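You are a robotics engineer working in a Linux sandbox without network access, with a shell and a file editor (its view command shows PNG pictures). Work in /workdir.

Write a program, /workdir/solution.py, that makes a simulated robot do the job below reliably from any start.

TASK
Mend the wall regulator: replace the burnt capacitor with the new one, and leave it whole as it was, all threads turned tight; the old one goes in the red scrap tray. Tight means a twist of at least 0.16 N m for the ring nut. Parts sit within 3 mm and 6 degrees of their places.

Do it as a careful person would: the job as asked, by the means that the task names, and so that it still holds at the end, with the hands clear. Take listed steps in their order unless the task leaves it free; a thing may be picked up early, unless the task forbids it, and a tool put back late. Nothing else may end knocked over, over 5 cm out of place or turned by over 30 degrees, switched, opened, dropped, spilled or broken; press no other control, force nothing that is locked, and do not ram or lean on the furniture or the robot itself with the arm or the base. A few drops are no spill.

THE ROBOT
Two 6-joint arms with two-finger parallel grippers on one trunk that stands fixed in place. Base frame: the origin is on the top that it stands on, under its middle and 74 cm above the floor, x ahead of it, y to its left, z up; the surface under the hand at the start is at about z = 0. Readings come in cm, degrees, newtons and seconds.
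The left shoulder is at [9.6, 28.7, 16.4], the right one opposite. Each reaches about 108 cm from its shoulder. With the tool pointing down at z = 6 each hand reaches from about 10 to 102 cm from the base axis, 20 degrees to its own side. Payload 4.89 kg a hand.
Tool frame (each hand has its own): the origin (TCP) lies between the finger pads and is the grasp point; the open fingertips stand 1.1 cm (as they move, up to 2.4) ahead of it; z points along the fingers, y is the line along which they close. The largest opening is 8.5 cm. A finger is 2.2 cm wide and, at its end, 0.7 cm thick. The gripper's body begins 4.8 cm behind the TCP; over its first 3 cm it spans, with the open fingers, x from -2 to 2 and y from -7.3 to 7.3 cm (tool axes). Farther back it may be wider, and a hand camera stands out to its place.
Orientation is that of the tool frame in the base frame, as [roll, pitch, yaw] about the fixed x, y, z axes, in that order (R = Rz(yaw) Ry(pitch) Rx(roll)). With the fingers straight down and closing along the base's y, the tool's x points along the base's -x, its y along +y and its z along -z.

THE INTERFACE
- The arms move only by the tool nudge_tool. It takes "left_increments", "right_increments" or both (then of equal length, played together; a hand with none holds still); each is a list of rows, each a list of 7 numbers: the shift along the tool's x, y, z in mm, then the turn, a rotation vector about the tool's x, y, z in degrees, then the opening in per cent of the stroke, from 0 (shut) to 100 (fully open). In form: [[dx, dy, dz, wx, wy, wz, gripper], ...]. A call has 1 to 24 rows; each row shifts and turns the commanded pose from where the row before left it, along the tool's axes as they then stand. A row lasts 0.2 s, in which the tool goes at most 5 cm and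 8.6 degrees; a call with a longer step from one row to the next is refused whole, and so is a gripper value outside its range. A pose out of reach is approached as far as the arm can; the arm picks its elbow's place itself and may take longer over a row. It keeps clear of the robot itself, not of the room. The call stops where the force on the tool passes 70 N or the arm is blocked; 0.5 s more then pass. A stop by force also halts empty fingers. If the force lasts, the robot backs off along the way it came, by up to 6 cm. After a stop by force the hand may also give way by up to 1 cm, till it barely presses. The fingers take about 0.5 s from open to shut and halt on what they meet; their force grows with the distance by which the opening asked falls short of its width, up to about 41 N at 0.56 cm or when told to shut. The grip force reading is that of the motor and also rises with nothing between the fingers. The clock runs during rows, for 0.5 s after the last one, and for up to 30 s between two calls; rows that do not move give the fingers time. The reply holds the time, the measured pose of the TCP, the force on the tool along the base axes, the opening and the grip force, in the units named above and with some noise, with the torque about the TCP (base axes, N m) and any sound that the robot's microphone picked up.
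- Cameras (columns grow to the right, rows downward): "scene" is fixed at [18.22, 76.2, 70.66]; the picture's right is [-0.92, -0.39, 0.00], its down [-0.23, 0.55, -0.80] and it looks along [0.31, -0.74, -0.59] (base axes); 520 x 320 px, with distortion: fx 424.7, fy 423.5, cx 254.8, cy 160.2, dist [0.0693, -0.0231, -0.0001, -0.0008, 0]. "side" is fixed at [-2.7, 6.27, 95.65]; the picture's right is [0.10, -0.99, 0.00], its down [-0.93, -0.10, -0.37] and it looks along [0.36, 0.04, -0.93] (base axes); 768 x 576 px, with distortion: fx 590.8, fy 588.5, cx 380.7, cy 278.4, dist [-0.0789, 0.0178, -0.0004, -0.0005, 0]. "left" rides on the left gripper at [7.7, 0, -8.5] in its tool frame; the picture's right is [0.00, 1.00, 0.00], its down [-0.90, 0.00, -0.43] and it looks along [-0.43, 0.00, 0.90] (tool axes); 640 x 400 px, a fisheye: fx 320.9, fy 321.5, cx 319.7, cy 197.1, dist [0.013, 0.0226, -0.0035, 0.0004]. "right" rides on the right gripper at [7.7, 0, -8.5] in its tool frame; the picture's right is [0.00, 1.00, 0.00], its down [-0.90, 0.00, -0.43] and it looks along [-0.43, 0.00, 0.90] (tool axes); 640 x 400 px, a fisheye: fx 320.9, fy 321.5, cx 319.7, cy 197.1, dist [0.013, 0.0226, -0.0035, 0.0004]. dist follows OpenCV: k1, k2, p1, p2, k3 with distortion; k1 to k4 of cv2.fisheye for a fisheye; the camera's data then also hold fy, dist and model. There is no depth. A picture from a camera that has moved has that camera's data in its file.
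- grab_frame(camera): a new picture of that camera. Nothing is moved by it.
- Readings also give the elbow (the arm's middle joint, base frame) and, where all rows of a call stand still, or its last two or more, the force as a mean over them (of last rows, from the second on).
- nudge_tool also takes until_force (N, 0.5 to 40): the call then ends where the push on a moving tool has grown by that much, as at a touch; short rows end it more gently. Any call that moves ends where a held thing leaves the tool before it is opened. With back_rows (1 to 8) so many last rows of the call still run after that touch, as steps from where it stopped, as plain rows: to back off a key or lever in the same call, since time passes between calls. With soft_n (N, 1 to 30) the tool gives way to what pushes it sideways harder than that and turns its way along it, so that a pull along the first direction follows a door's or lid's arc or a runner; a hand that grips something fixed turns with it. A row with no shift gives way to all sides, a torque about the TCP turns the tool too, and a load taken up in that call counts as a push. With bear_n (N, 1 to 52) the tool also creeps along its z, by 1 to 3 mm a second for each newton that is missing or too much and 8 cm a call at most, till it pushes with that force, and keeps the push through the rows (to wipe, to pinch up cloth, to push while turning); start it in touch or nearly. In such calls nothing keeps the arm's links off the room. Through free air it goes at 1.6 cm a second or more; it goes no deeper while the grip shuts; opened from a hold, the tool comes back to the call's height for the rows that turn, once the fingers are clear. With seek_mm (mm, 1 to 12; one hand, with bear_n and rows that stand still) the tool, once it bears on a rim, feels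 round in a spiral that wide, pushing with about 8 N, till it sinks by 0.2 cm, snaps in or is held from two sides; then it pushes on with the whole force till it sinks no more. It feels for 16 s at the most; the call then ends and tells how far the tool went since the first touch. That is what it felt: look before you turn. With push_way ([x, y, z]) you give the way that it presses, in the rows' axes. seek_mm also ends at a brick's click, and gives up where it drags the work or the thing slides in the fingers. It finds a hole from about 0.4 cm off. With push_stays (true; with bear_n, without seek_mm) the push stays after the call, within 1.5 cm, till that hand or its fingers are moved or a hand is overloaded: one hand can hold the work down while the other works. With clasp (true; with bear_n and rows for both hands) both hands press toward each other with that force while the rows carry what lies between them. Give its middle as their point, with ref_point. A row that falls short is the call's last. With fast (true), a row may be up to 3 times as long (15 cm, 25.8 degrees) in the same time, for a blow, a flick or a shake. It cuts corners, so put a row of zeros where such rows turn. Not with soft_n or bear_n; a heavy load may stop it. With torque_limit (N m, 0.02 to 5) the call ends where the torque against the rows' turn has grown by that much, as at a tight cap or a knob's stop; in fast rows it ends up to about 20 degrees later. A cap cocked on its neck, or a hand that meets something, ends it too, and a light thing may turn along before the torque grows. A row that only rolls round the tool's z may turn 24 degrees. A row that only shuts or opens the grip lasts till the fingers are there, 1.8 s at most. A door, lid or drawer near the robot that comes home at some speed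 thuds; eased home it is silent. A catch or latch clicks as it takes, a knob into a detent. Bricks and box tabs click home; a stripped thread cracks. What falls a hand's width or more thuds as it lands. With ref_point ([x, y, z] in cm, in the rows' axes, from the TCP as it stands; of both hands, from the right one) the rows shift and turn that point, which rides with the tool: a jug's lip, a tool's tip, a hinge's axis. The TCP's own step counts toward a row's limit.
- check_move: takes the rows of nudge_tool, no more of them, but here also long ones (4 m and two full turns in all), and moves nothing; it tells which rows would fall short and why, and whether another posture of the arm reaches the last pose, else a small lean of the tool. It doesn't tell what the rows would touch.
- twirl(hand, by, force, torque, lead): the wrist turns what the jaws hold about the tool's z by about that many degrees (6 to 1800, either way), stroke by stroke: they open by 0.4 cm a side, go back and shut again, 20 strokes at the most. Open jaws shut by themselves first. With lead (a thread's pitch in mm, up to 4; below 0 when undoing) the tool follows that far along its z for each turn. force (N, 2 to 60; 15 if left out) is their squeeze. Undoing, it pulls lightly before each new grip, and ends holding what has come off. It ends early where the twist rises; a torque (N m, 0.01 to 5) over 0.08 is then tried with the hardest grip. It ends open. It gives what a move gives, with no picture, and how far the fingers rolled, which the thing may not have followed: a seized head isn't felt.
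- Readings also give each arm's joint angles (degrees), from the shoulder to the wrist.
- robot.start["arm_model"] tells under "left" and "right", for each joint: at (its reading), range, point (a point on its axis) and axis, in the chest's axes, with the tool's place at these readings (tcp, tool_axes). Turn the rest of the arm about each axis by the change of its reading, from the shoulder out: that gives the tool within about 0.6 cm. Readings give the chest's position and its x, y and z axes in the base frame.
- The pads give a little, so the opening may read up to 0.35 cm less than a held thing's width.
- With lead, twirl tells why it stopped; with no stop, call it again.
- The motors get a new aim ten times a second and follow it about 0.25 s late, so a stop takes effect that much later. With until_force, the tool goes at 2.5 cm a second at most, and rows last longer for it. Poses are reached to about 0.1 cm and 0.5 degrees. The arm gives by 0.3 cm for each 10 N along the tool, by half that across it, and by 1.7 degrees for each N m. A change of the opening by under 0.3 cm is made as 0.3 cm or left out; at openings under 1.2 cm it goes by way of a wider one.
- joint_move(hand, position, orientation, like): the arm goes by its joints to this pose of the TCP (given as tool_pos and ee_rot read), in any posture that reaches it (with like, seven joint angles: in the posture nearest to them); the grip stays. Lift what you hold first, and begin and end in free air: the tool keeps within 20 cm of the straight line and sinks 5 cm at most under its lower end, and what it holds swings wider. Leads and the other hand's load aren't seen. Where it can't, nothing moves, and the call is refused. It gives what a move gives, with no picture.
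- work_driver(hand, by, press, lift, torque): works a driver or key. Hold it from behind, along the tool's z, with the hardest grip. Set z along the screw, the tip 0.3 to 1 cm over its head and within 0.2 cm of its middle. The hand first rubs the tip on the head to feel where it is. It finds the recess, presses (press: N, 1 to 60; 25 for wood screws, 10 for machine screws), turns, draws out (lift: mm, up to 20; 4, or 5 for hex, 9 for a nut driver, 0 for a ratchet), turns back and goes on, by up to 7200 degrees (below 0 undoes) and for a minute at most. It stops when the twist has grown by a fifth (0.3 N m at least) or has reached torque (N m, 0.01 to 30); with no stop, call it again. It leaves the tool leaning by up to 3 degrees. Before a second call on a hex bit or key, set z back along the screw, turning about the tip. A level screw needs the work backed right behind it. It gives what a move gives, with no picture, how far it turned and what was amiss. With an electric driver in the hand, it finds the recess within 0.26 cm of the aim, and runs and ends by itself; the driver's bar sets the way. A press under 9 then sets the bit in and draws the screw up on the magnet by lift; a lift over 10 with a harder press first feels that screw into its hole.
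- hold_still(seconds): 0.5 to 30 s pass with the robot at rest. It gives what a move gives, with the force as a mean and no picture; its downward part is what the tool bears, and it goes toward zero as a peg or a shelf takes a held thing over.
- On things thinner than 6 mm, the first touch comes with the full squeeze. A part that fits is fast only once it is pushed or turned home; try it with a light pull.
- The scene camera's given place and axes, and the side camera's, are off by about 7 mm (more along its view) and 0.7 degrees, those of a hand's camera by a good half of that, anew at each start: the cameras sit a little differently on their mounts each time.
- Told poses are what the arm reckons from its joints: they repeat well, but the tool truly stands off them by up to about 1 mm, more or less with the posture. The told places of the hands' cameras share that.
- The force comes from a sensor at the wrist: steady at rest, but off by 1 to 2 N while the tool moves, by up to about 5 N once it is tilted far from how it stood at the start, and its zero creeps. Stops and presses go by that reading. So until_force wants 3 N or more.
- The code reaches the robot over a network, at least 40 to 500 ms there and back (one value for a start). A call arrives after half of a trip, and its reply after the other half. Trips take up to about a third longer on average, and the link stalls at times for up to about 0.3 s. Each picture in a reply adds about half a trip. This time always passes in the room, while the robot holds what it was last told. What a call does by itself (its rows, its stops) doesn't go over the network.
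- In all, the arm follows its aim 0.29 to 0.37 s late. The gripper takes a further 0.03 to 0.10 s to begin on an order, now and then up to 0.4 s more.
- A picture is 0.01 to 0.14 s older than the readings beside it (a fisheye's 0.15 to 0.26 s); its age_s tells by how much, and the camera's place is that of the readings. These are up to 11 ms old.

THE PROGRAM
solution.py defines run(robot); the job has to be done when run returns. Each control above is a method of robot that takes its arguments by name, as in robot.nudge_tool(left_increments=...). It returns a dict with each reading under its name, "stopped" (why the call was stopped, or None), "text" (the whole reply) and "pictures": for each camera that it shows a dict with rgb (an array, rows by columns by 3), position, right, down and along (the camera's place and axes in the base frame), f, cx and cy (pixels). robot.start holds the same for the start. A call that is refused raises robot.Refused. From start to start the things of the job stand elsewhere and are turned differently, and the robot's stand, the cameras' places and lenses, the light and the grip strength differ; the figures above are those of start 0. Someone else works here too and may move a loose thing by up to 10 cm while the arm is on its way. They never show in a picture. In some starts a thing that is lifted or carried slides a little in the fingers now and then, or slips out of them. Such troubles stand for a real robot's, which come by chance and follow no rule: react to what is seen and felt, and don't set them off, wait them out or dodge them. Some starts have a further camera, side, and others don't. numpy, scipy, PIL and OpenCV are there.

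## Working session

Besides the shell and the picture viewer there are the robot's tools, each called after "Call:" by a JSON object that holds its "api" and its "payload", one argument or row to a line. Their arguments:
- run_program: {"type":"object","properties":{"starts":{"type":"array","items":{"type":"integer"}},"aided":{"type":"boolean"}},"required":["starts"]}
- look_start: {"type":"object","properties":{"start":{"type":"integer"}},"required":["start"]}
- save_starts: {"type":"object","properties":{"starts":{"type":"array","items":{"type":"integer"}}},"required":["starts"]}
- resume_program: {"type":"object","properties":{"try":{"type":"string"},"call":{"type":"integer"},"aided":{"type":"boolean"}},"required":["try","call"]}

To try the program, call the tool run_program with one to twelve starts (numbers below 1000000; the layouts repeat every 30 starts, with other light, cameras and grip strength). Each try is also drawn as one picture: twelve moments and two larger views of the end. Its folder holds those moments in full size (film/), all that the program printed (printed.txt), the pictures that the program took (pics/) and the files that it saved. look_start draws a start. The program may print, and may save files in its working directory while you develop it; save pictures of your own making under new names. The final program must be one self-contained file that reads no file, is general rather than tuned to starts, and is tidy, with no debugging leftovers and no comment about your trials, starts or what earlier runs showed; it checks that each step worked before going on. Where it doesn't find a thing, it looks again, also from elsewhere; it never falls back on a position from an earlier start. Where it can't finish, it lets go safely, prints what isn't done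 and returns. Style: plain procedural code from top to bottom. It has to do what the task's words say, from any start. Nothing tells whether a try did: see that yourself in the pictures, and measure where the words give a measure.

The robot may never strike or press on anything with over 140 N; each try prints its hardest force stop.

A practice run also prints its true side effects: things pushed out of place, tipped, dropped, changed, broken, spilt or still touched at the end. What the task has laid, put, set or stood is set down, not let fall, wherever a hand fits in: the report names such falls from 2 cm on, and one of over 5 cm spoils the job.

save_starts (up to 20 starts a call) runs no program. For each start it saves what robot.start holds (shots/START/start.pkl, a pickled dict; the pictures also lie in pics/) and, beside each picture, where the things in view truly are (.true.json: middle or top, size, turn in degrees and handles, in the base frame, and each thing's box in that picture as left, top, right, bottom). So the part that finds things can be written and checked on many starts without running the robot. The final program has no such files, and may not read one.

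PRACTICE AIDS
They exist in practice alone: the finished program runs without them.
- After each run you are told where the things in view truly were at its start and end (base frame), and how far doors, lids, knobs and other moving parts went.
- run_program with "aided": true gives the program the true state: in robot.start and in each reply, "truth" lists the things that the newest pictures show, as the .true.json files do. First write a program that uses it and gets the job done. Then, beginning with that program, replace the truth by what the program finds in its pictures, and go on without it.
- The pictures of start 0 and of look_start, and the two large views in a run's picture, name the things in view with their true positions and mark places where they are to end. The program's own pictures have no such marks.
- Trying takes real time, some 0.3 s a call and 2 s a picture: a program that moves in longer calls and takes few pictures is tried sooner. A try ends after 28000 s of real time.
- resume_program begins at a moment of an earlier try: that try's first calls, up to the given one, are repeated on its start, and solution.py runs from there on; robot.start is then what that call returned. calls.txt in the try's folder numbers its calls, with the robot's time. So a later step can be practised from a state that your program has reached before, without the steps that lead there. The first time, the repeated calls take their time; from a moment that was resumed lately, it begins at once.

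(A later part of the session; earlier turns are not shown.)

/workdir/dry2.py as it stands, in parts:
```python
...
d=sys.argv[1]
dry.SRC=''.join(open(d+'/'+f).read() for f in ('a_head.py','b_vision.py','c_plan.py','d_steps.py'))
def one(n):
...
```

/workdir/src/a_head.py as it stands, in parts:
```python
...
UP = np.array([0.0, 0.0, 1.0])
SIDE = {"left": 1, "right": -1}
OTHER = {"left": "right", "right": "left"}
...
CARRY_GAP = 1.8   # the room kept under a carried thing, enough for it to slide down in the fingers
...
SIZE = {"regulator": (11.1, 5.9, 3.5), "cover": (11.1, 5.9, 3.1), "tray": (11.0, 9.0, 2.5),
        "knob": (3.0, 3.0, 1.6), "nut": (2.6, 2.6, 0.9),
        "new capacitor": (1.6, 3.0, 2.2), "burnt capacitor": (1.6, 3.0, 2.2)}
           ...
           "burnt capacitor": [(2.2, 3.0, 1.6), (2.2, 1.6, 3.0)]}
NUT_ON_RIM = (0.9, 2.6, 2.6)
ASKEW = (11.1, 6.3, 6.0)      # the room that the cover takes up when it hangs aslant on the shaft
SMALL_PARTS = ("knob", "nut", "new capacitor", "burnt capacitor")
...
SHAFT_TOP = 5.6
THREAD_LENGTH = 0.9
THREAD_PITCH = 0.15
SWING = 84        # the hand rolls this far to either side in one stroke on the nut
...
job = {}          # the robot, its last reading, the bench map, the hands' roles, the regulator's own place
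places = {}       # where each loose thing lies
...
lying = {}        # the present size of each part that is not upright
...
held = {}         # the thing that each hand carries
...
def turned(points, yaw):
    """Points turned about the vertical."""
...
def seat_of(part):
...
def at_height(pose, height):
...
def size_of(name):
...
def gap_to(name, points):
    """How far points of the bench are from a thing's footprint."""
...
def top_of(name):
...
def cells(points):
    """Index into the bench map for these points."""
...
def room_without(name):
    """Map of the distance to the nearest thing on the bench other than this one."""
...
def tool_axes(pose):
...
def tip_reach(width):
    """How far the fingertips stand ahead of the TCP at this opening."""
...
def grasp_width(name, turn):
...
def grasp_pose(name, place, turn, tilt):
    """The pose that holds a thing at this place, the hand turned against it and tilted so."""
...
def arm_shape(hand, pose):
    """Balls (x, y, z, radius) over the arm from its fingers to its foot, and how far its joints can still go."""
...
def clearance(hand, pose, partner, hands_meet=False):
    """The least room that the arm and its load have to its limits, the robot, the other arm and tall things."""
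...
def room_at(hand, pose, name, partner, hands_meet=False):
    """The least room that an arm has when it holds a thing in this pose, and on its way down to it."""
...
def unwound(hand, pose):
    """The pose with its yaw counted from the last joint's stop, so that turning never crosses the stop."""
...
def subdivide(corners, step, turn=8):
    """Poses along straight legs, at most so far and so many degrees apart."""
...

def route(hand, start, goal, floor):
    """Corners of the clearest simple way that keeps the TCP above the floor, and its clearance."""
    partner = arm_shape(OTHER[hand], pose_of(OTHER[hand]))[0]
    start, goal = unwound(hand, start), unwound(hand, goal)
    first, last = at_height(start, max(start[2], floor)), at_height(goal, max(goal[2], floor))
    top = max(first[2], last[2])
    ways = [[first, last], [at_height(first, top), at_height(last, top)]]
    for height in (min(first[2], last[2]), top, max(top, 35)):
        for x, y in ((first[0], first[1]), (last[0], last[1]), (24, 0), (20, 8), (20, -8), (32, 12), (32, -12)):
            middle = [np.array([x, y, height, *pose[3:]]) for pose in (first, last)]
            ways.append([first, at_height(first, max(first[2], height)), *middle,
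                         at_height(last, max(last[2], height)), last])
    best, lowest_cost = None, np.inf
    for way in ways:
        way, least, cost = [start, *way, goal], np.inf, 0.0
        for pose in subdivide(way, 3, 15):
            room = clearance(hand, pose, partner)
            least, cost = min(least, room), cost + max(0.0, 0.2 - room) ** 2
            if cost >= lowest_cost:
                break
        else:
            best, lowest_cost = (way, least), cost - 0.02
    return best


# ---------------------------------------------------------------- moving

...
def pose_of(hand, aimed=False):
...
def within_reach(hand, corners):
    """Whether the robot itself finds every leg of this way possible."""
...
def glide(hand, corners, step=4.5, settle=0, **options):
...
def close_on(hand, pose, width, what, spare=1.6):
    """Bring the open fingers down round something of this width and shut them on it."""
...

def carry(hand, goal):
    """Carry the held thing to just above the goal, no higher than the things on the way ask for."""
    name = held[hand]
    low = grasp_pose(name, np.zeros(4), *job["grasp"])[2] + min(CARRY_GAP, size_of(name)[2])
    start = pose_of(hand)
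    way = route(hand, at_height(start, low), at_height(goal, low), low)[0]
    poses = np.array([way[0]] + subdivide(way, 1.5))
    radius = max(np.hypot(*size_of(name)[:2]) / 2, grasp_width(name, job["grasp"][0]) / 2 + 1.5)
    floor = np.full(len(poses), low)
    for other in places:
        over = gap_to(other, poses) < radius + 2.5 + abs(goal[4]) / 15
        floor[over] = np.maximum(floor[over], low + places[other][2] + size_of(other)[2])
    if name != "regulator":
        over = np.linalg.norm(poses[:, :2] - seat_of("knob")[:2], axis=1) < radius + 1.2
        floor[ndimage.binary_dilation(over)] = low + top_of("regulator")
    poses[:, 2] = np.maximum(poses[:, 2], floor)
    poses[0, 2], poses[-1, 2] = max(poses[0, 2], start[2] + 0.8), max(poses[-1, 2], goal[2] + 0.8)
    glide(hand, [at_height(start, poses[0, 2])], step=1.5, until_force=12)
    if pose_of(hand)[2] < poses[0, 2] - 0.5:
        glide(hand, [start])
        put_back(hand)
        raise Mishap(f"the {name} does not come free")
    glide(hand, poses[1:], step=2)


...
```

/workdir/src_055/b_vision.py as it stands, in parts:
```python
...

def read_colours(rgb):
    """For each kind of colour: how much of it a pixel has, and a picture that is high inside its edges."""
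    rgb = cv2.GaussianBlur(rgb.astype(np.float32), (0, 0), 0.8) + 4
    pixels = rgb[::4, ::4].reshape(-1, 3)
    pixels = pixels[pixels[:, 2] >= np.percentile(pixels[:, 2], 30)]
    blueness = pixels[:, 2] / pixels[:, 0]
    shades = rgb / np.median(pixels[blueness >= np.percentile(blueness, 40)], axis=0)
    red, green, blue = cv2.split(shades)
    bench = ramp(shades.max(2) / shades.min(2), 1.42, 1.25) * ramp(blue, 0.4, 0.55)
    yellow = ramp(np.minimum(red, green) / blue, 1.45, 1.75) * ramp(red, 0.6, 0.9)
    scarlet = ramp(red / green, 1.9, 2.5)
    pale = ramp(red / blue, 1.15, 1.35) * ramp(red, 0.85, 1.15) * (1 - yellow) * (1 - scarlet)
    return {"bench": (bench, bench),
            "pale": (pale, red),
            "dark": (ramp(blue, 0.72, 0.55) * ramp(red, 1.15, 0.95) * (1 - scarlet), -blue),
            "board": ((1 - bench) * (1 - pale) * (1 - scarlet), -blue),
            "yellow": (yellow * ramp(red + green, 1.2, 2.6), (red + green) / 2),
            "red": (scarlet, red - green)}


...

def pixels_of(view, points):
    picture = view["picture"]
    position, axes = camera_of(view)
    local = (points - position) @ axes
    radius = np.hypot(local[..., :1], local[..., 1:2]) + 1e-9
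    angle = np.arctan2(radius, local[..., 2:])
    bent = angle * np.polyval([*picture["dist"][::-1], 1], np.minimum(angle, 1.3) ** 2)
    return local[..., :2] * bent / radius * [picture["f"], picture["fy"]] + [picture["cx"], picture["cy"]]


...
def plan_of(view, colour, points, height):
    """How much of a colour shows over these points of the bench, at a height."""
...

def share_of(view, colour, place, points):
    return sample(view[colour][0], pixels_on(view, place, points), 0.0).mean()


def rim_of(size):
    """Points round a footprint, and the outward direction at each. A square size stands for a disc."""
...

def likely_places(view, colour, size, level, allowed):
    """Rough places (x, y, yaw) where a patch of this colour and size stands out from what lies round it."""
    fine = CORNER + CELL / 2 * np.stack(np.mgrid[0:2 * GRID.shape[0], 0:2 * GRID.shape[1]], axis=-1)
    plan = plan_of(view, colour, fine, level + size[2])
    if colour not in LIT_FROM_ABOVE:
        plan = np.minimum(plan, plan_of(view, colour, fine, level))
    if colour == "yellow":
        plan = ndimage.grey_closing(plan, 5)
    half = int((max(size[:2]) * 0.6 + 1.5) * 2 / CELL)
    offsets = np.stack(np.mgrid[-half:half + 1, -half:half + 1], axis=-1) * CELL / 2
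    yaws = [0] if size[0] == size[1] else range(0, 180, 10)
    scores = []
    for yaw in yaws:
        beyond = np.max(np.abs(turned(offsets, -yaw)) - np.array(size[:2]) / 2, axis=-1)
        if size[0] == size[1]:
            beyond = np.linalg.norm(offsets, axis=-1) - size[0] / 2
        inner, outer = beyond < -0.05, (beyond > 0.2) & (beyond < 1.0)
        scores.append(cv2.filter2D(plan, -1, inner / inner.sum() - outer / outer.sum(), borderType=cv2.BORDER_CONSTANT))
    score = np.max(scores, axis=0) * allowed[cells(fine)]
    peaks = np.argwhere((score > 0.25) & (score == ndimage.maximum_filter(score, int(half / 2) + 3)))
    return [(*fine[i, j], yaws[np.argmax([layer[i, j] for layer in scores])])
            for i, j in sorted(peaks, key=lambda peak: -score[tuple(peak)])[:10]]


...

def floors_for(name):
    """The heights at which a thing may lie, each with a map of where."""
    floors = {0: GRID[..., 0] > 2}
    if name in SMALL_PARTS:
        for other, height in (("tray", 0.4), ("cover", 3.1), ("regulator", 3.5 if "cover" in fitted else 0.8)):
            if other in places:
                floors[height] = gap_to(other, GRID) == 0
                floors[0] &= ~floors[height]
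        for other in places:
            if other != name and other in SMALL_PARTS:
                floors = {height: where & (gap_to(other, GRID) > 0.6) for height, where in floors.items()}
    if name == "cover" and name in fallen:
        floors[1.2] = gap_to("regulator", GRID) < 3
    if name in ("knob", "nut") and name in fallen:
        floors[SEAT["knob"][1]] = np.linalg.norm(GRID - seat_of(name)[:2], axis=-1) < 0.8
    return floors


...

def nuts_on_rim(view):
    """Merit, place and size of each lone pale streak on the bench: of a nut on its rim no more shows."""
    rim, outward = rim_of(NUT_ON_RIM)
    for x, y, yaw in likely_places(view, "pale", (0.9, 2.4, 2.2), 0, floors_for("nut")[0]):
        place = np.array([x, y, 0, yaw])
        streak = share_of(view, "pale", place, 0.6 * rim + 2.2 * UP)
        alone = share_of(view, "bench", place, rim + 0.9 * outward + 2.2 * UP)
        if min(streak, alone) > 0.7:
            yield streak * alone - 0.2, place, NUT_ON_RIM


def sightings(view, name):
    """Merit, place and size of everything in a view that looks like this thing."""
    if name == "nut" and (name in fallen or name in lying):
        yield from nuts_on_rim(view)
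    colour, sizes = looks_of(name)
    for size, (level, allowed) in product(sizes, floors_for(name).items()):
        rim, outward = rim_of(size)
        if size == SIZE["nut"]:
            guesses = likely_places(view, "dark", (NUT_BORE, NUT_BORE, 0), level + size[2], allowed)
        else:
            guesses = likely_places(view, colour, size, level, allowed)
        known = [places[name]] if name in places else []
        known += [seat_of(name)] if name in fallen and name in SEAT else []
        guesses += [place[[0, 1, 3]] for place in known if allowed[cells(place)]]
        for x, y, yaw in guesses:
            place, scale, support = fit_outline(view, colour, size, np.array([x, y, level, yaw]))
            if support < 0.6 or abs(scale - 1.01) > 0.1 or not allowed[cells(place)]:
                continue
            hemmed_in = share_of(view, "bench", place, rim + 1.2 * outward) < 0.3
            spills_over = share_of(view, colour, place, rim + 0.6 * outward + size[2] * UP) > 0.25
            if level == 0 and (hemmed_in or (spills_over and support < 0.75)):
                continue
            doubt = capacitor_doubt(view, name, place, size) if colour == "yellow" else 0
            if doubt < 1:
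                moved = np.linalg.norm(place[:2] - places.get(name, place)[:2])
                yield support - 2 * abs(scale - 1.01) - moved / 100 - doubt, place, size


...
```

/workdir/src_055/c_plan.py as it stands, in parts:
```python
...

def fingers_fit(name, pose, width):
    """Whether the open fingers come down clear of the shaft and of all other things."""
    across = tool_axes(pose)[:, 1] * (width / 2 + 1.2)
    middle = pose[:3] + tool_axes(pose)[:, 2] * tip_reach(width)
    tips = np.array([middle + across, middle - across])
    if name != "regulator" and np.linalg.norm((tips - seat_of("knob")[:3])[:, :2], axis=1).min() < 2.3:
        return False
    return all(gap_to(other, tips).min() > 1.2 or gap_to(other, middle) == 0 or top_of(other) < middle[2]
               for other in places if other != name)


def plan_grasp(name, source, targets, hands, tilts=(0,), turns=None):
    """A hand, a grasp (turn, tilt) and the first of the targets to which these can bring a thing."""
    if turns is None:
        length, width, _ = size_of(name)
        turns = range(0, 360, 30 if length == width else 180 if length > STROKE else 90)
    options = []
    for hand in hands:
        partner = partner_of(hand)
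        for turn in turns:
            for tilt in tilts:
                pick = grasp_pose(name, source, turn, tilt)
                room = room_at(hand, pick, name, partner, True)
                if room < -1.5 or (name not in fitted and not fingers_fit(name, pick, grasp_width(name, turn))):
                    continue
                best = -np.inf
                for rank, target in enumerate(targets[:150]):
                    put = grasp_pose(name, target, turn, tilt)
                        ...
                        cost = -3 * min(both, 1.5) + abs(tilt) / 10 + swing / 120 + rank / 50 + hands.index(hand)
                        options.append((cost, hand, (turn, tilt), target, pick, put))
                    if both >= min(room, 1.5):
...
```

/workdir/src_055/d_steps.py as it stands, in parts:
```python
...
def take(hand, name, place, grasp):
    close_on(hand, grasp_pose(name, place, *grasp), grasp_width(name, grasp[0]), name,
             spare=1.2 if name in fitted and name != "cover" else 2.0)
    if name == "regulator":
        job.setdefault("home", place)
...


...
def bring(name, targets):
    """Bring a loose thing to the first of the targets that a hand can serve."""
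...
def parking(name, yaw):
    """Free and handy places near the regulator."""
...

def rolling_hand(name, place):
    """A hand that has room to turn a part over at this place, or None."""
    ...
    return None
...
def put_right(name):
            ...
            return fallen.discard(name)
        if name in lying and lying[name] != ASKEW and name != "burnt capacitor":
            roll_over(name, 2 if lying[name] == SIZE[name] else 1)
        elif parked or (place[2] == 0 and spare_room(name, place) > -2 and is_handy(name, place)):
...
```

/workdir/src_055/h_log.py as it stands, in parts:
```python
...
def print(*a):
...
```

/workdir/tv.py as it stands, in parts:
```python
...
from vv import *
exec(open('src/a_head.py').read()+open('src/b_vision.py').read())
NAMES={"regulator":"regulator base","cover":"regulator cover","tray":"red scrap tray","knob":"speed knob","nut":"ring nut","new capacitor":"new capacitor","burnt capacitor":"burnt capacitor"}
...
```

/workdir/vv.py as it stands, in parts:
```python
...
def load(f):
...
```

View /workdir/v/t.png

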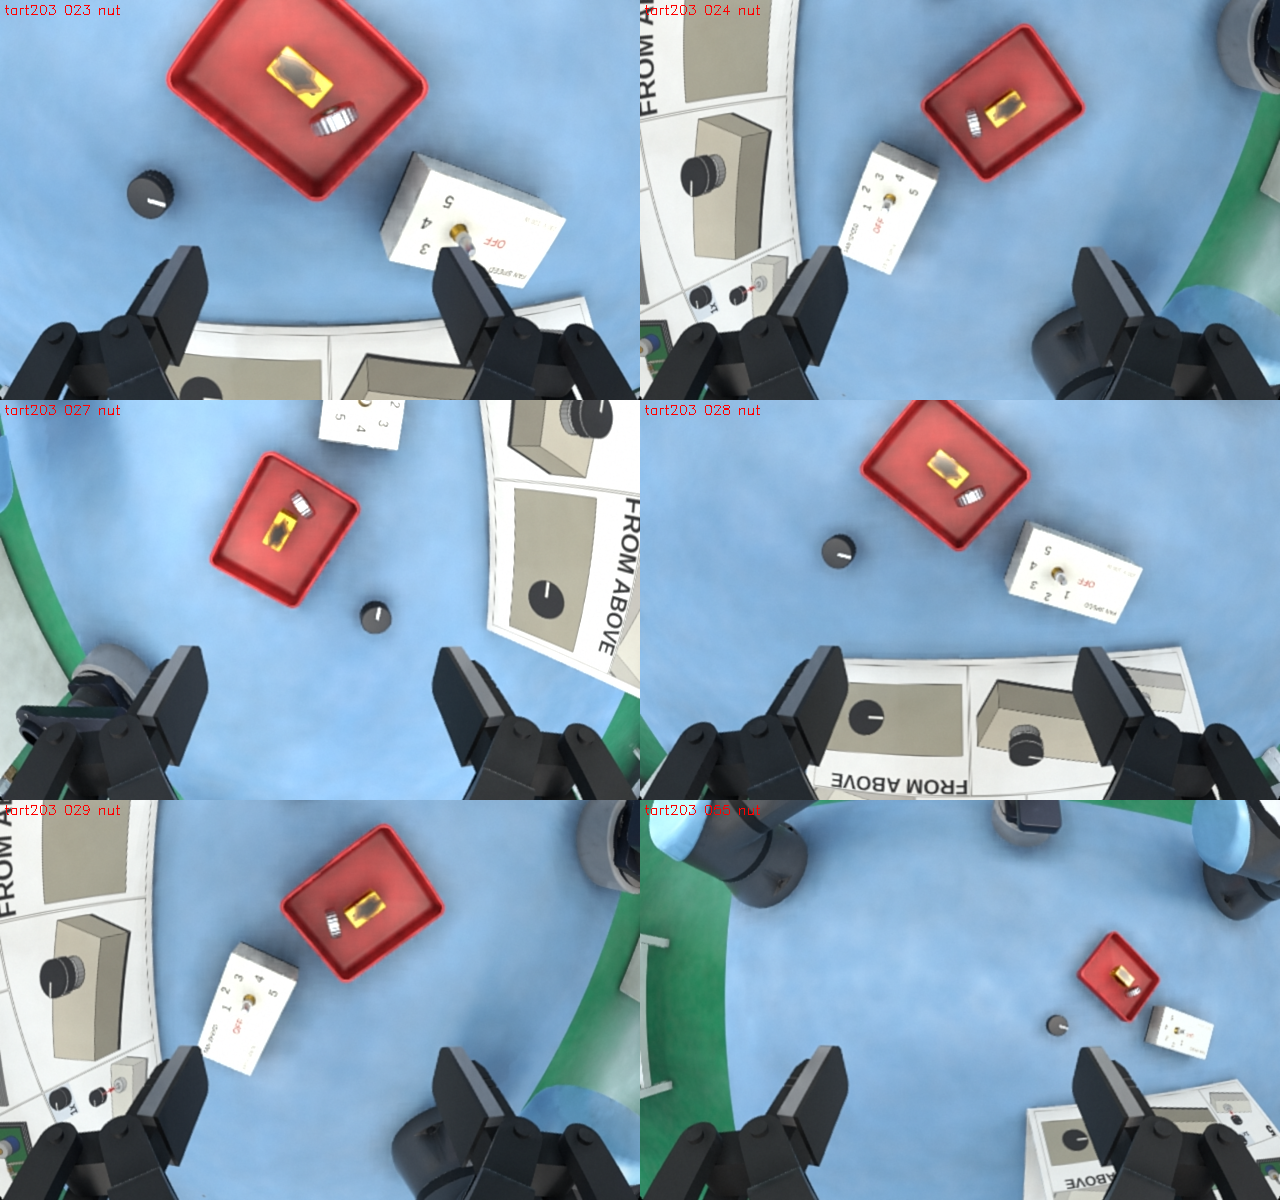

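```bash
cd /workdir && python - <<'E'
p='src/a_head.py'; s=open(p).read()
old=s[s.index('def route(hand'):s.index('# ---------------------------------------------------------------- moving')]
new='''def route(hand, start, goal, floor, shunned=None):
    """Corners of the clearest simple way that keeps the TCP above the floor, and its clearance.

    Given a map of ground to be shunned, the way stays low and goes round that where the arm has the choice."""
    partner = arm_shape(OTHER[hand], pose_of(OTHER[hand]))[0]
    start, goal = unwound(hand, start), unwound(hand, goal)
    first, last = at_height(start, max(start[2], floor)), at_height(goal, max(goal[2], floor))
    top = max(first[2], last[2])
    stops = [first[:2], last[:2], (24, 0), (20, 8), (20, -8), (32, 12), (32, -12)]
    if shunned is not None:
        stops += [(first[:2] + last[:2]) / 2 + turned([aside, 0], way)
                  for aside in (5, 10, 15) for way in range(0, 360, 45)]
    ways = [[first, last], [at_height(first, top), at_height(last, top)]]
    for height, (x, y) in product((min(first[2], last[2]), top, max(top, 35)), stops):
        middle = [np.array([x, y, height, *pose[3:]]) for pose in (first, last)]
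        ways.append([first, at_height(first, max(first[2], height)), *middle,
                     at_height(last, max(last[2], height)), last])
    best, lowest_cost = None, np.inf
    for way in ways:
        way, least, cost = [start, *way, goal], np.inf, 0.0
        for pose in subdivide(way, 3, 15):
            room = clearance(hand, pose, partner)
            least, cost = min(least, room), cost + max(0.0, 0.2 - room) ** 2
            if shunned is not None:
                cost += 0.04 * shunned[cells(pose)] + 0.005 * (1 + pose[2] - floor)
            if cost >= lowest_cost:
                break
        else:
            best, lowest_cost = (way, least), cost - 0.02
    return best


'''
s=s.replace(old,new)
old=s[s.index('def carry(hand'):s.index('    glide(hand, [at_height(start, poses[0, 2])], step=1.5')]
new='''def carrying_way(hand, goal, shunned):
    """Poses that bring the held thing to just above the goal, no higher than the things on the way ask for."""
    name, start = held[hand], pose_of(hand)
    low = grasp_pose(name, np.zeros(4), *job["grasp"])[2] + min(CARRY_GAP, size_of(name)[2])
    way = route(hand, at_height(start, low), at_height(goal, low), low, shunned)[0]
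    poses = np.array([way[0]] + subdivide(way, 1.5))
    radius = max(np.hypot(*size_of(name)[:2]) / 2, grasp_width(name, job["grasp"][0]) / 2 + 1.5)
    floor = np.full(len(poses), low)
    for other in places:
        over = gap_to(other, poses) < radius + 2.5 + abs(goal[4]) / 15
        floor[over] = np.maximum(floor[over], low + places[other][2] + size_of(other)[2])
    if name != "regulator":
        over = np.linalg.norm(poses[:, :2] - seat_of("knob")[:2], axis=1) < radius + 1.2
        floor[ndimage.binary_dilation(over)] = low + top_of("regulator")
    poses[:, 2] = np.maximum(poses[:, 2], floor)
    poses[0, 2], poses[-1, 2] = max(poses[0, 2], start[2] + 0.8), max(poses[-1, 2], goal[2] + 0.8)
    return poses


def carry(hand, goal):
    """Lift the held thing and carry it to just above the goal, over the bare bench as far as that can be done."""
    name, start = held[hand], pose_of(hand)
    poses = carrying_way(hand, goal, room_without(name) < 4)
    if not within_reach(hand, [start, *poses[::4], poses[-1]]):
        poses = carrying_way(hand, goal, None)
'''
s=s.replace(old,new)
s=s.replace('''THREAD_LENGTH = 0.9
''','''TRAY_WALL = 0.5
THREAD_LENGTH = 0.9
''')
open(p,'w').write(s)

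p='src/c_plan.py'; s=open(p).read()
old=s[s.index('def fingers_fit('):s.index('def plan_grasp(')]
new='''def spare_opening(name, pose, width):
    """How much wider than a thing the fingers can open and still come down clear of all else; 0 if too little."""
    if name in fitted:
        return 2.0 if name == "cover" else 1.2
    axes = tool_axes(pose)
    middle = pose[:3] + axes[:, 2] * tip_reach(width)
    for spare in (2.0, 1.4, 0.8):
        swept = product(np.linspace(-1.1, 1.1, 4), np.linspace(0.2, spare / 2 + 0.8, 3), (1, -1))
        tips = middle + np.array([[x, side * (width / 2 + y), 0] for x, y, side in swept]) @ axes.T
        rooms = [gap_to(other, tips).min() for other in places
                 if other != name and gap_to(other, middle) > 0 and top_of(other) > middle[2]]
        if name != "regulator":
            rooms.append(np.linalg.norm((tips - seat_of("knob")[:3])[:, :2], axis=1).min() - 0.8)
        if gap_to("tray", middle) == 0:
            local = turned(tips[:, :2] - places["tray"][:2], -places["tray"][3])
            rooms.append((np.array(SIZE["tray"][:2]) / 2 - TRAY_WALL - np.abs(local)).min())
        if min(rooms) > spare / 8:
            return spare
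    return 0


'''
s=s.replace(old,new)
s=s.replace('''                room = room_at(hand, pick, name, partner, True)
                if room < -1.5 or (name not in fitted and not fingers_fit(name, pick, grasp_width(name, turn))):
                    continue
''','''                room = room_at(hand, pick, name, partner, True)
                spare = spare_opening(name, pick, grasp_width(name, turn))
                if room < -1.5 or not spare:
                    continue
''')
s=s.replace('''                        options.append((cost, hand, (turn, tilt), target, pick, put))''','''                        options.append((cost - 3 * spare, hand, (turn, tilt), target, pick, put))''')
open(p,'w').write(s)

p='src/d_steps.py'; s=open(p).read()
s=s.replace('''    close_on(hand, grasp_pose(name, place, *grasp), grasp_width(name, grasp[0]), name,
             spare=1.2 if name in fitted and name != "cover" else 2.0)
''','''    pose, width = grasp_pose(name, place, *grasp), grasp_width(name, grasp[0])
    close_on(hand, pose, width, name, spare_opening(name, pose, width))
''')
s=s.replace('''def rolling_hand(name, place):''','''def make_room_round(name):
    """Where the fingers cannot get at a thing, move the small parts away that lie next to it."""
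    for other in SMALL_PARTS:
        if other != name and other in places and gap_to(name, places[other]) < 4:
            if not plan_grasp(name, places[name], [places[name]], list(SIDE)):
                bring(other, lambda: parking(other, places["regulator"][3]))


def rolling_hand(name, place):''')
s=s.replace('''        if name in lying and lying[name] != ASKEW and name != "burnt capacitor":
''','''        make_room_round(name)
        if name in lying and lying[name] != ASKEW and name != "burnt capacitor":
''')
open(p,'w').write(s)

p='src/b_vision.py'; s=open(p).read()
old=s[s.index('def nuts_on_rim('):s.index('def sightings(')]
new='''def nuts_on_rim(view):
    """Merit, place and size of each lone pale streak on the bench or in the tray: of a nut on its rim no more shows."""
    rim, outward = rim_of(NUT_ON_RIM)
    for level, grounds in ((0, ["bench"]), (0.4, ["red", "yellow"])):
        for x, y, yaw in likely_places(view, "pale", (0.9, 2.4, 2.2), level, floors_for("nut")[level]):
            place = np.array([x, y, level, yaw])
            streak = share_of(view, "pale", place, 0.6 * rim + 2.2 * UP)
            alone = sum(share_of(view, ground, place, rim + 0.9 * outward + 2.2 * UP) for ground in grounds)
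            if min(streak, alone) > 0.7:
                yield streak * alone - 0.2, place, NUT_ON_RIM


'''
s=s.replace(old,new)
open(p,'w').write(s)
E
cat > tr.py <<'E'
import sys,numpy as np,cv2
from vv import load
g={}; exec(''.join(open('src/'+f).read() for f in ('a_head.py','b_vision.py')),g)
ims=[]
for f in sys.argv[1:]:
    d=load(f)
    for k in('places','lying','mounts'): g[k].clear(); g[k].update(d[k])
    for k in('fitted','fallen'): g[k].clear(); g[k].update(d[k])
    v={'hand':d['hand'],'picture':d['picture'],**g['read_colours'](d['picture']['rgb'])}
    rim,out=g['rim_of'](g['NUT_ON_RIM']); UP=g['UP']
    c=[(round(x,2),round(y,2),yaw,round(g['share_of'](v,'pale',np.array([x,y,.4,yaw]),.6*rim+2.2*UP),2),round(sum(g['share_of'](v,k,np.array([x,y,.4,yaw]),rim+.9*out+2.2*UP) for k in('red','yellow')),2)) for x,y,yaw in g['likely_places'](v,'pale',(.9,2.4,2.2),.4,g['floors_for']('nut')[.4])]
    print(f[-7:-4],np.array(c).round(2).tolist(),[(round(float(m),2),p.round(2).tolist(),s) for m,p,s in g['sightings'](v,'nut')])
    if len(ims)<6:
        px=g['pixels_of'](v,np.array([27.2,15.9,1.7])).astype(int); cut=lambda a:cv2.resize(cv2.copyMakeBorder(a,60,60,60,60,0)[px[1]+20:px[1]+100,px[0]+20:px[0]+100],(200,200),interpolation=cv2.INTER_CUBIC)
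        ims.append(np.vstack([cut(d['picture']['rgb'][...,::-1].copy())]+[cut(np.dstack([(v[k][0]*255).astype(np.uint8)]*3)) for k in('pale','red')]))
cv2.imwrite('v/t.png',np.hstack(ims))
E
python tr.py runs/056_start203/view02[3-9].pkl runs/056_start203/view03[0-4].pkl runs/056_start203/view05[5-7].pkl
```

```text
023 [[27.25, 16.25, 20.0, 0.98, 0.92]] [(0.7, [27.25, 16.25, 0.4, 20.0], (0.9, 2.6, 2.6))]
024 [[27.25, 16.0, 40.0, 0.97, 0.97], [21.0, 13.5, 140.0, 0.31, 0.98], [18.75, 13.0, 0.0, 0.4, 0.27]] [(0.74, [27.25, 16.0, 0.4, 40.0], (0.9, 2.6, 2.6))]
025 [[27.25, 16.0, 30.0, 1.0, 0.87], [31.25, 14.75, 160.0, 0.49, 0.3], [21.75, 9.5, 50.0, 0.49, 0.36], [30.5, 13.5, 140.0, 0.44, 0.32], [19.75, 11.5, 50.0, 0.39, 0.37], [18.75, 12.5, 40.0, 0.42, 0.28], [28.5, 11.5, 140.0, 0.32, 0.47], [24.5, 20.25, 130.0, 0.33, 0.33]] [(0.67, [27.25, 16.0, 0.4, 30.0], (0.9, 2.6, 2.6))]
026 [[27.5, 15.75, 20.0, 0.98, 0.87], [24.75, 20.0, 130.0, 0.56, 0.31], [19.0, 13.5, 140.0, 0.52, 0.38], [22.0, 17.25, 140.0, 0.48, 0.37], [31.5, 15.25, 20.0, 0.53, 0.31]] [(0.65, [27.5, 15.75, 0.4, 20.0], (0.9, 2.6, 2.6))]
027 [[27.0, 16.25, 20.0, 0.94, 0.96], [19.0, 12.5, 40.0, 0.4, 0.34], [19.75, 11.5, 50.0, 0.2, 0.41], [24.0, 8.0, 50.0, 0.37, 0.42]] [(0.71, [27.0, 16.25, 0.4, 20.0], (0.9, 2.6, 2.6))]
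028 [[27.25, 16.25, 20.0, 0.97, 0.89], [21.75, 9.5, 40.0, 0.25, 0.43]] [(0.66, [27.25, 16.25, 0.4, 20.0], (0.9, 2.6, 2.6))]
029 [[27.25, 16.0, 40.0, 0.98, 0.97], [21.0, 13.5, 140.0, 0.32, 0.98], [18.75, 13.0, 0.0, 0.39, 0.27], [24.75, 20.25, 130.0, 0.25, 0.34]] [(0.75, [27.25, 16.0, 0.4, 40.0], (0.9, 2.6, 2.6))]
030 [[27.0, 16.25, 40.0, 0.99, 0.86], [21.75, 9.5, 50.0, 0.47, 0.37], [31.25, 14.75, 160.0, 0.47, 0.28], [30.5, 13.5, 140.0, 0.46, 0.29], [19.75, 11.5, 50.0, 0.42, 0.39], [24.25, 7.75, 70.0, 0.45, 0.29], [18.75, 12.5, 40.0, 0.42, 0.3], [28.0, 10.75, 140.0, 0.27, 0.42], [24.5, 20.25, 130.0, 0.35, 0.35], [23.5, 19.25, 140.0, 0.24, 0.43]] [(0.64, [27.0, 16.25, 0.4, 40.0], (0.9, 2.6, 2.6))]
031 [[27.5, 15.75, 20.0, 0.99, 0.87], [24.75, 20.0, 130.0, 0.55, 0.32], [21.25, 16.25, 140.0, 0.47, 0.43], [19.0, 13.5, 140.0, 0.51, 0.38], [31.5, 15.5, 40.0, 0.42, 0.32]] [(0.66, [27.5, 15.75, 0.4, 20.0], (0.9, 2.6, 2.6))]
032 [[27.0, 16.25, 20.0, 0.99, 0.97], [19.0, 12.5, 40.0, 0.4, 0.36], [24.0, 8.0, 50.0, 0.41, 0.42], [23.0, 8.75, 50.0, 0.25, 0.46], [19.75, 11.5, 40.0, 0.23, 0.37]] [(0.76, [27.0, 16.25, 0.4, 20.0], (0.9, 2.6, 2.6))]
033 [[27.25, 16.25, 20.0, 0.89, 0.87], [21.75, 9.5, 40.0, 0.25, 0.41]] [(0.57, [27.25, 16.25, 0.4, 20.0], (0.9, 2.6, 2.6))]
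034 [[27.25, 16.0, 20.0, 1.0, 0.98], [21.0, 13.5, 140.0, 0.35, 0.98], [18.75, 13.0, 0.0, 0.39, 0.27]] [(0.77, [27.25, 16.0, 0.4, 20.0], (0.9, 2.6, 2.6))]
055 [[27.5, 15.75, 20.0, 1.0, 0.9], [24.75, 20.0, 130.0, 0.57, 0.31], [31.5, 15.5, 40.0, 0.46, 0.31], [19.0, 13.5, 140.0, 0.52, 0.38], [23.0, 18.25, 140.0, 0.45, 0.41], [21.0, 16.0, 140.0, 0.43, 0.41]] [(0.7, [27.5, 15.75, 0.4, 20.0], (0.9, 2.6, 2.6)), (0.51, [33.03, 23.09, 3.5, -147.25], (2.6, 2.6, 0.9))]
056 [[27.0, 16.0, 20.0, 0.93, 0.77], [19.0, 12.5, 40.0, 0.39, 0.31]] [(0.52, [27.0, 16.0, 0.4, 20.0], (0.9, 2.6, 2.6))]
057 [[27.0, 16.25, 20.0, 1.0, 0.95], [19.0, 12.5, 40.0, 0.48, 0.36], [23.75, 8.0, 50.0, 0.25, 0.36], [20.5, 10.75, 50.0, 0.27, 0.41]] [(0.75, [27.0, 16.25, 0.4, 20.0], (0.9, 2.6, 2.6))]
```

View /workdir/v/t.png

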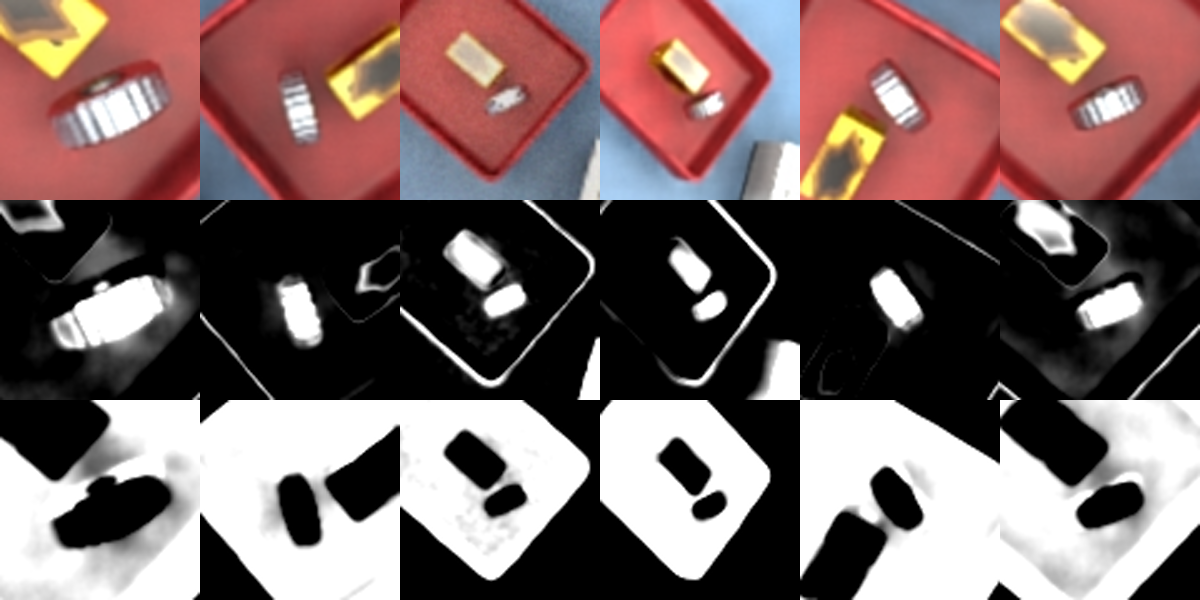

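```bash
cd /workdir && python - <<'E'
p='src/b_vision.py'; s=open(p).read()
old=s[s.index('def nuts_on_rim('):s.index('def sightings(')]
new='''def streak_near(view, place):
    """The place of a nut on its rim, from the middle and the direction of its pale streak."""
    points = place[:2] + turned(0.1 * np.stack(np.mgrid[-9:10, -17:18], axis=-1).reshape(-1, 2), place[3])
    pale = plan_of(view, "pale", points, place[2] + 2.4) ** 2 + 1e-6
    across = np.linalg.eigh(np.cov(points.T, aweights=pale))[1][:, 0]
    return np.array([*np.average(points, axis=0, weights=pale), place[2], np.degrees(np.arctan2(*across[::-1]))])


def nuts_on_rim(view):
    """Merit, place and size of each lone pale streak on the bench or in the tray: of a nut on its rim no more shows."""
    rim, outward = rim_of(NUT_ON_RIM)
    for level, grounds in ((0, ["bench"]), (0.4, ["red", "yellow"])):
        for x, y, yaw in likely_places(view, "pale", (0.9, 2.4, 2.2), level, floors_for("nut")[level]):
            place = np.array([x, y, level, yaw])
            streak = share_of(view, "pale", place, 0.6 * rim + 2.2 * UP)
            alone = sum(share_of(view, ground, place, rim + 0.9 * outward + 2.2 * UP) for ground in grounds)
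            if min(streak, alone) > 0.7:
                yield streak * alone - 0.2, streak_near(view, place), NUT_ON_RIM


'''
s=s.replace(old,new)
open(p,'w').write(s)
E
sed -i 's/print(f\[-7:-4\],np.array(c).round(2).tolist(),/print(f[-7:-4],/' tr.py
python tr.py runs/056_start203/view02[3-9].pkl runs/056_start203/view03[0-4].pkl runs/056_start203/view05[5-7].pkl; ls -d runs/*139; grep ' view' runs/054_start139/log.txt | head -5; grep -n ' view' runs/05[0-3]_start139/log.txt | sed -n 20,26p; cat res.py src/x_rim.py src/x_drop.py
```

```text
023 [(0.7, [27.22, 16.15, 0.4, -156.66], (0.9, 2.6, 2.6))]
024 [(0.74, [27.25, 16.06, 0.4, -148.64], (0.9, 2.6, 2.6))]
025 [(0.67, [27.11, 16.09, 0.4, -152.53], (0.9, 2.6, 2.6))]
026 [(0.65, [27.36, 15.78, 0.4, -153.52], (0.9, 2.6, 2.6))]
027 [(0.71, [27.1, 16.16, 0.4, -157.79], (0.9, 2.6, 2.6))]
028 [(0.66, [27.19, 16.18, 0.4, -160.05], (0.9, 2.6, 2.6))]
029 [(0.75, [27.27, 16.01, 0.4, -149.34], (0.9, 2.6, 2.6))]
030 [(0.64, [27.02, 16.13, 0.4, -149.15], (0.9, 2.6, 2.6))]
031 [(0.66, [27.37, 15.64, 0.4, -165.57], (0.9, 2.6, 2.6))]
032 [(0.76, [27.07, 16.19, 0.4, -161.45], (0.9, 2.6, 2.6))]
033 [(0.57, [27.27, 16.17, 0.4, -158.42], (0.9, 2.6, 2.6))]
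034 [(0.77, [27.29, 15.96, 0.4, -154.34], (0.9, 2.6, 2.6))]
055 [(0.7, [27.39, 15.7, 0.4, -157.15], (0.9, 2.6, 2.6)), (0.51, [33.03, 23.09, 3.5, -147.25], (2.6, 2.6, 0.9))]
056 [(0.52, [27.19, 16.03, 0.4, -154.71], (0.9, 2.6, 2.6))]
057 [(0.75, [27.1, 16.2, 0.4, -157.66], (0.9, 2.6, 2.6))]
runs/053_start139
runs/054_start139
   view 1 nut [21.75, 13.25, 0.0, 160.0] (0.9, 2.6, 2.6) ('truth', [21.8, 13.5, 1.3], -110.0, 90)
   view 2 nut [21.75, 13.25, 0.0, 160.0] (0.9, 2.6, 2.6) ('truth', [21.8, 13.5, 1.3], -110.0, 90)
   view 3 nut [14.0, 10.0, 0.0, 0.0] (0.9, 2.6, 2.6) ('truth', [13.9, 10.1, 1.3], -90.0, 90)
   view 4 nut [13.98, 9.86, 0.0, -180.0]  ('truth', [13.9, 10.0, 0.5], -80.0, 0)
   view 5 regulator [30.28, 17.0, 0.0, -115.52]  ('truth', [30.2, 17.1, 2.8], -115.0, 0)
167:   view 22 nut NOT SEEN  
169:   view 23 nut NOT SEEN  
174:   view 24 nut NOT SEEN  
175:   view 25 nut NOT SEEN  
177:   view 26 nut NOT SEEN  
179:   view 27 nut NOT SEEN  
181:   view 28 nut NOT SEEN  
# res.py RUN STEP: append a resume state to solution.py and tell the call number
import sys,pickle,base64,zlib,re
run,k=sys.argv[1],int(sys.argv[2]); raw=open(f'runs/{run}/state{k:02d}.pkl','rb').read(); t=pickle.loads(raw)['t']
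open('solution.py','a').write(f"\nimport base64,zlib\n_RESUME=_pickle.loads(zlib.decompress(base64.b64decode({base64.b64encode(zlib.compress(raw))!r})))\n")
print('time',t); print(''.join(l[:110].rstrip()+'\n' for l in open(f'runs/{run}/calls.txt') if any(abs(float(x)-t)<1.3 for x in re.findall(r'([\d.]+) s',l[:60])[:1])))

# ================================================================ harness: go on after the nut's slip
_tighten=tighten_nut
def tighten_nut():
    if 'x' not in _H:
        _H['x']=1
        for h in SIDE: aims[h]=measured(h); jaws[h]=reading(h,'gripper_width')
        places['nut']=np.array([23.13,13.77,0,196.]); fallen.add('nut'); raise Mishap('resumed after the slip')
    _tighten()

# ================================================================ harness: injected drops
_DROPS={}; _COUNT={}
_glide=glide
def glide(hand,corners,step=4.5,settle=0,**o):
    if _sys._getframe(1).f_code.co_name=='carry' and step==2 and hand in held:
        name=held[hand]; _COUNT[name]=_COUNT.get(name,0)+1; d=_DROPS.get((name,_COUNT[name]))
        if d:
            k=int(len(corners)*d.get('at',0))
            if k: _glide(hand,corners[:k],step=2)
            if 'off' in d: _glide(hand,[pose_of(hand)+[*turned(d['off'],places['regulator'][3]),0,0,0]],step=2)
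            p=pose_of(hand)
            if d.get('up') or d.get('tilt'): _glide(hand,[p+[0,0,d.get('up',0),0,0],p+[0,0,d.get('up',0),0,d.get('tilt',0)]],step=2)
            print('INJECTED drop of',name,np.round(pose_of(hand),1))
            job['robot'].nudge_tool(**{hand+'_increments':[[0,0,0,0,0,0,min(100,(reading(hand,'gripper_width')+2)*100/STROKE)]]})
            if d.get('high',1): job['robot'].nudge_tool(**{hand+'_increments':[[0,0,-30,0,0,0,min(100,(reading(hand,'gripper_width')+2)*100/STROKE)]]}); aims[hand]=(aims[hand][0]-3*aims[hand][1][:,2],aims[hand][1])
            nudge(hand,[row(hand)])
    return _glide(hand,corners,step,settle,**o)
```

```bash
cd /workdir && sed -i 's/np.array(\[23.13,13.77,0,196.\])/np.array([28.44,15.23,0,304.])/' src/x_rim.py && ./mk.sh h_log.py x_rim.py && python res.py 056_start203 7 && awk '$2>430 && $2<440' runs/056_start203/calls.txt; timeout 500 python dry.py 3 23 8 10 24 0 1 9 -v 2>&1 | cut -c1-260
```

```text
built
time 393.8
175 393.8 s nudge_tool
176 394.1 s check_move

194 430.3 s nudge_tool
195 431.7 s nudge_tool
196 434.7 s nudge_tool
197 436.1 s nudge_tool
198 437.7 s nudge_tool
3 cpu 10 sim 619 pics 31 least 0.4  r:reg>[20,8,-120] r:kno>[12,-8,195] r:nut>[16,-16,240] r:cov>[34,-11,240] r:bur>[23,-5,-92] l:new(90,-20)>[23,-17,-120] r:new r:cov r:nut r:kno r:reg>[15,11,-159] 
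23 cpu 5 sim 575 pics 29 least -0.1  r:reg>[29,2,-120] r:kno>[24,-8,240] r:nut>[18,-4,240] r:cov>[34,-8,240] r:bur>[25,14,-131] r:new r:cov r:nut r:kno r:reg>[23,34,-130] 
8 cpu 5 sim 571 pics 29 least 0.3  r:reg>[24,16,-120] r:kno>[32,7,240] r:nut>[12,10,240] r:cov>[35,-2,240] r:bur>[22,1,100] r:new r:cov r:nut r:kno r:reg>[21,20,-66] 
10 cpu 10 sim 638 pics 31 least 0.6  l:reg(0,-20)>[20,12,-135] r:kno>[28,2,225] r:nut>[29,-5,225] r:cov>[24,-14,225] r:bur>[17,-4,102] l:new>[34,-17,-135] r:new r:cov r:nut r:kno l:reg(0,-20)>[14,19,-154] 
24 cpu 8 sim 590 pics 29 least 0.6  r:reg>[32,24,-105] r:kno>[22,14,255] r:nut>[20,7,255] r:cov>[41,0,255] r:bur>[30,5,-97] r:new r:cov r:nut r:kno r:reg>[32,24,-70] 
0 cpu 3 sim 525 pics 26 least 2.0  r:kno>[18,6,226] r:nut>[16,13,226] r:cov>[16,-5,226] r:bur>[26,-12,-90] r:new r:cov r:nut r:kno 
1 cpu 4 sim 585 pics 29 least 0.5  r:reg>[17,-2,-105] r:kno>[20,-14,300] r:nut>[12,-12,255] r:cov>[29,-12,255] r:bur>[35,13,103] r:new r:cov r:nut r:kno r:reg>[13,0,-7] 
9 cpu 6 sim 567 pics 29 least 0.9  r:reg>[17,-5,-90] r:kno>[18,-17,315] r:nut>[11,-16,270] r:cov>[26,-22,270] r:bur>[28,-8,-89] r:new r:cov r:nut r:kno r:reg>[11,-10,-104] 
```

Call:
{"api": "resume_program", "payload": {
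  "try": "056_start203",
  "call": 196,
  "aided": true
}}

```text
start 203: the program ran to its end; ended at 936 s after 189 calls; force stops 0; side effects: none; picture: runs/057_start203/film.png
truly, at the start (base frame, cm): regulator base middle [23.4, 34.2, 2.8], turned -130.0 degrees; new capacitor middle [37.9, 8.6, 1.1], turned 137.0 degrees; regulator cover middle [23.4, 34.2, 1.9], turned -130.0 degrees; ring nut middle [22.0, 32.5, 3.9], turned -130.0 degrees; speed knob middle [22.0, 32.5, 5.4], turned -130.0 degrees; red scrap tray top [25.0, 13.9, 0.4], turned -131.0 degrees; regulator leaflet middle [53.4, 21.3, 13.3], turned -88.0 degrees; scrap tray middle [25.0, 13.9, 1.3], turned -131.0 degrees
truly, at the end (base frame, cm): regulator base middle [22.9, 34.1, 2.8], turned -130.0 degrees; new capacitor middle [24.3, 35.8, 1.9], turned -128.0 degrees; regulator cover middle [23.0, 34.1, 1.9], turned -130.0 degrees; ring nut middle [21.5, 32.4, 3.9], turned 19.0 degrees; speed knob middle [21.5, 32.4, 5.4], turned -130.0 degrees; burnt capacitor middle [25.0, 14.3, 1.5], turned 138.0 degrees; red scrap tray top [25.1, 14.1, 0.4], turned -132.0 degrees; regulator leaflet middle [53.4, 21.3, 13.3], turned -88.0 degrees
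tighten the ring nut: resumed after the slip
real seconds 1273 cpu 10
```

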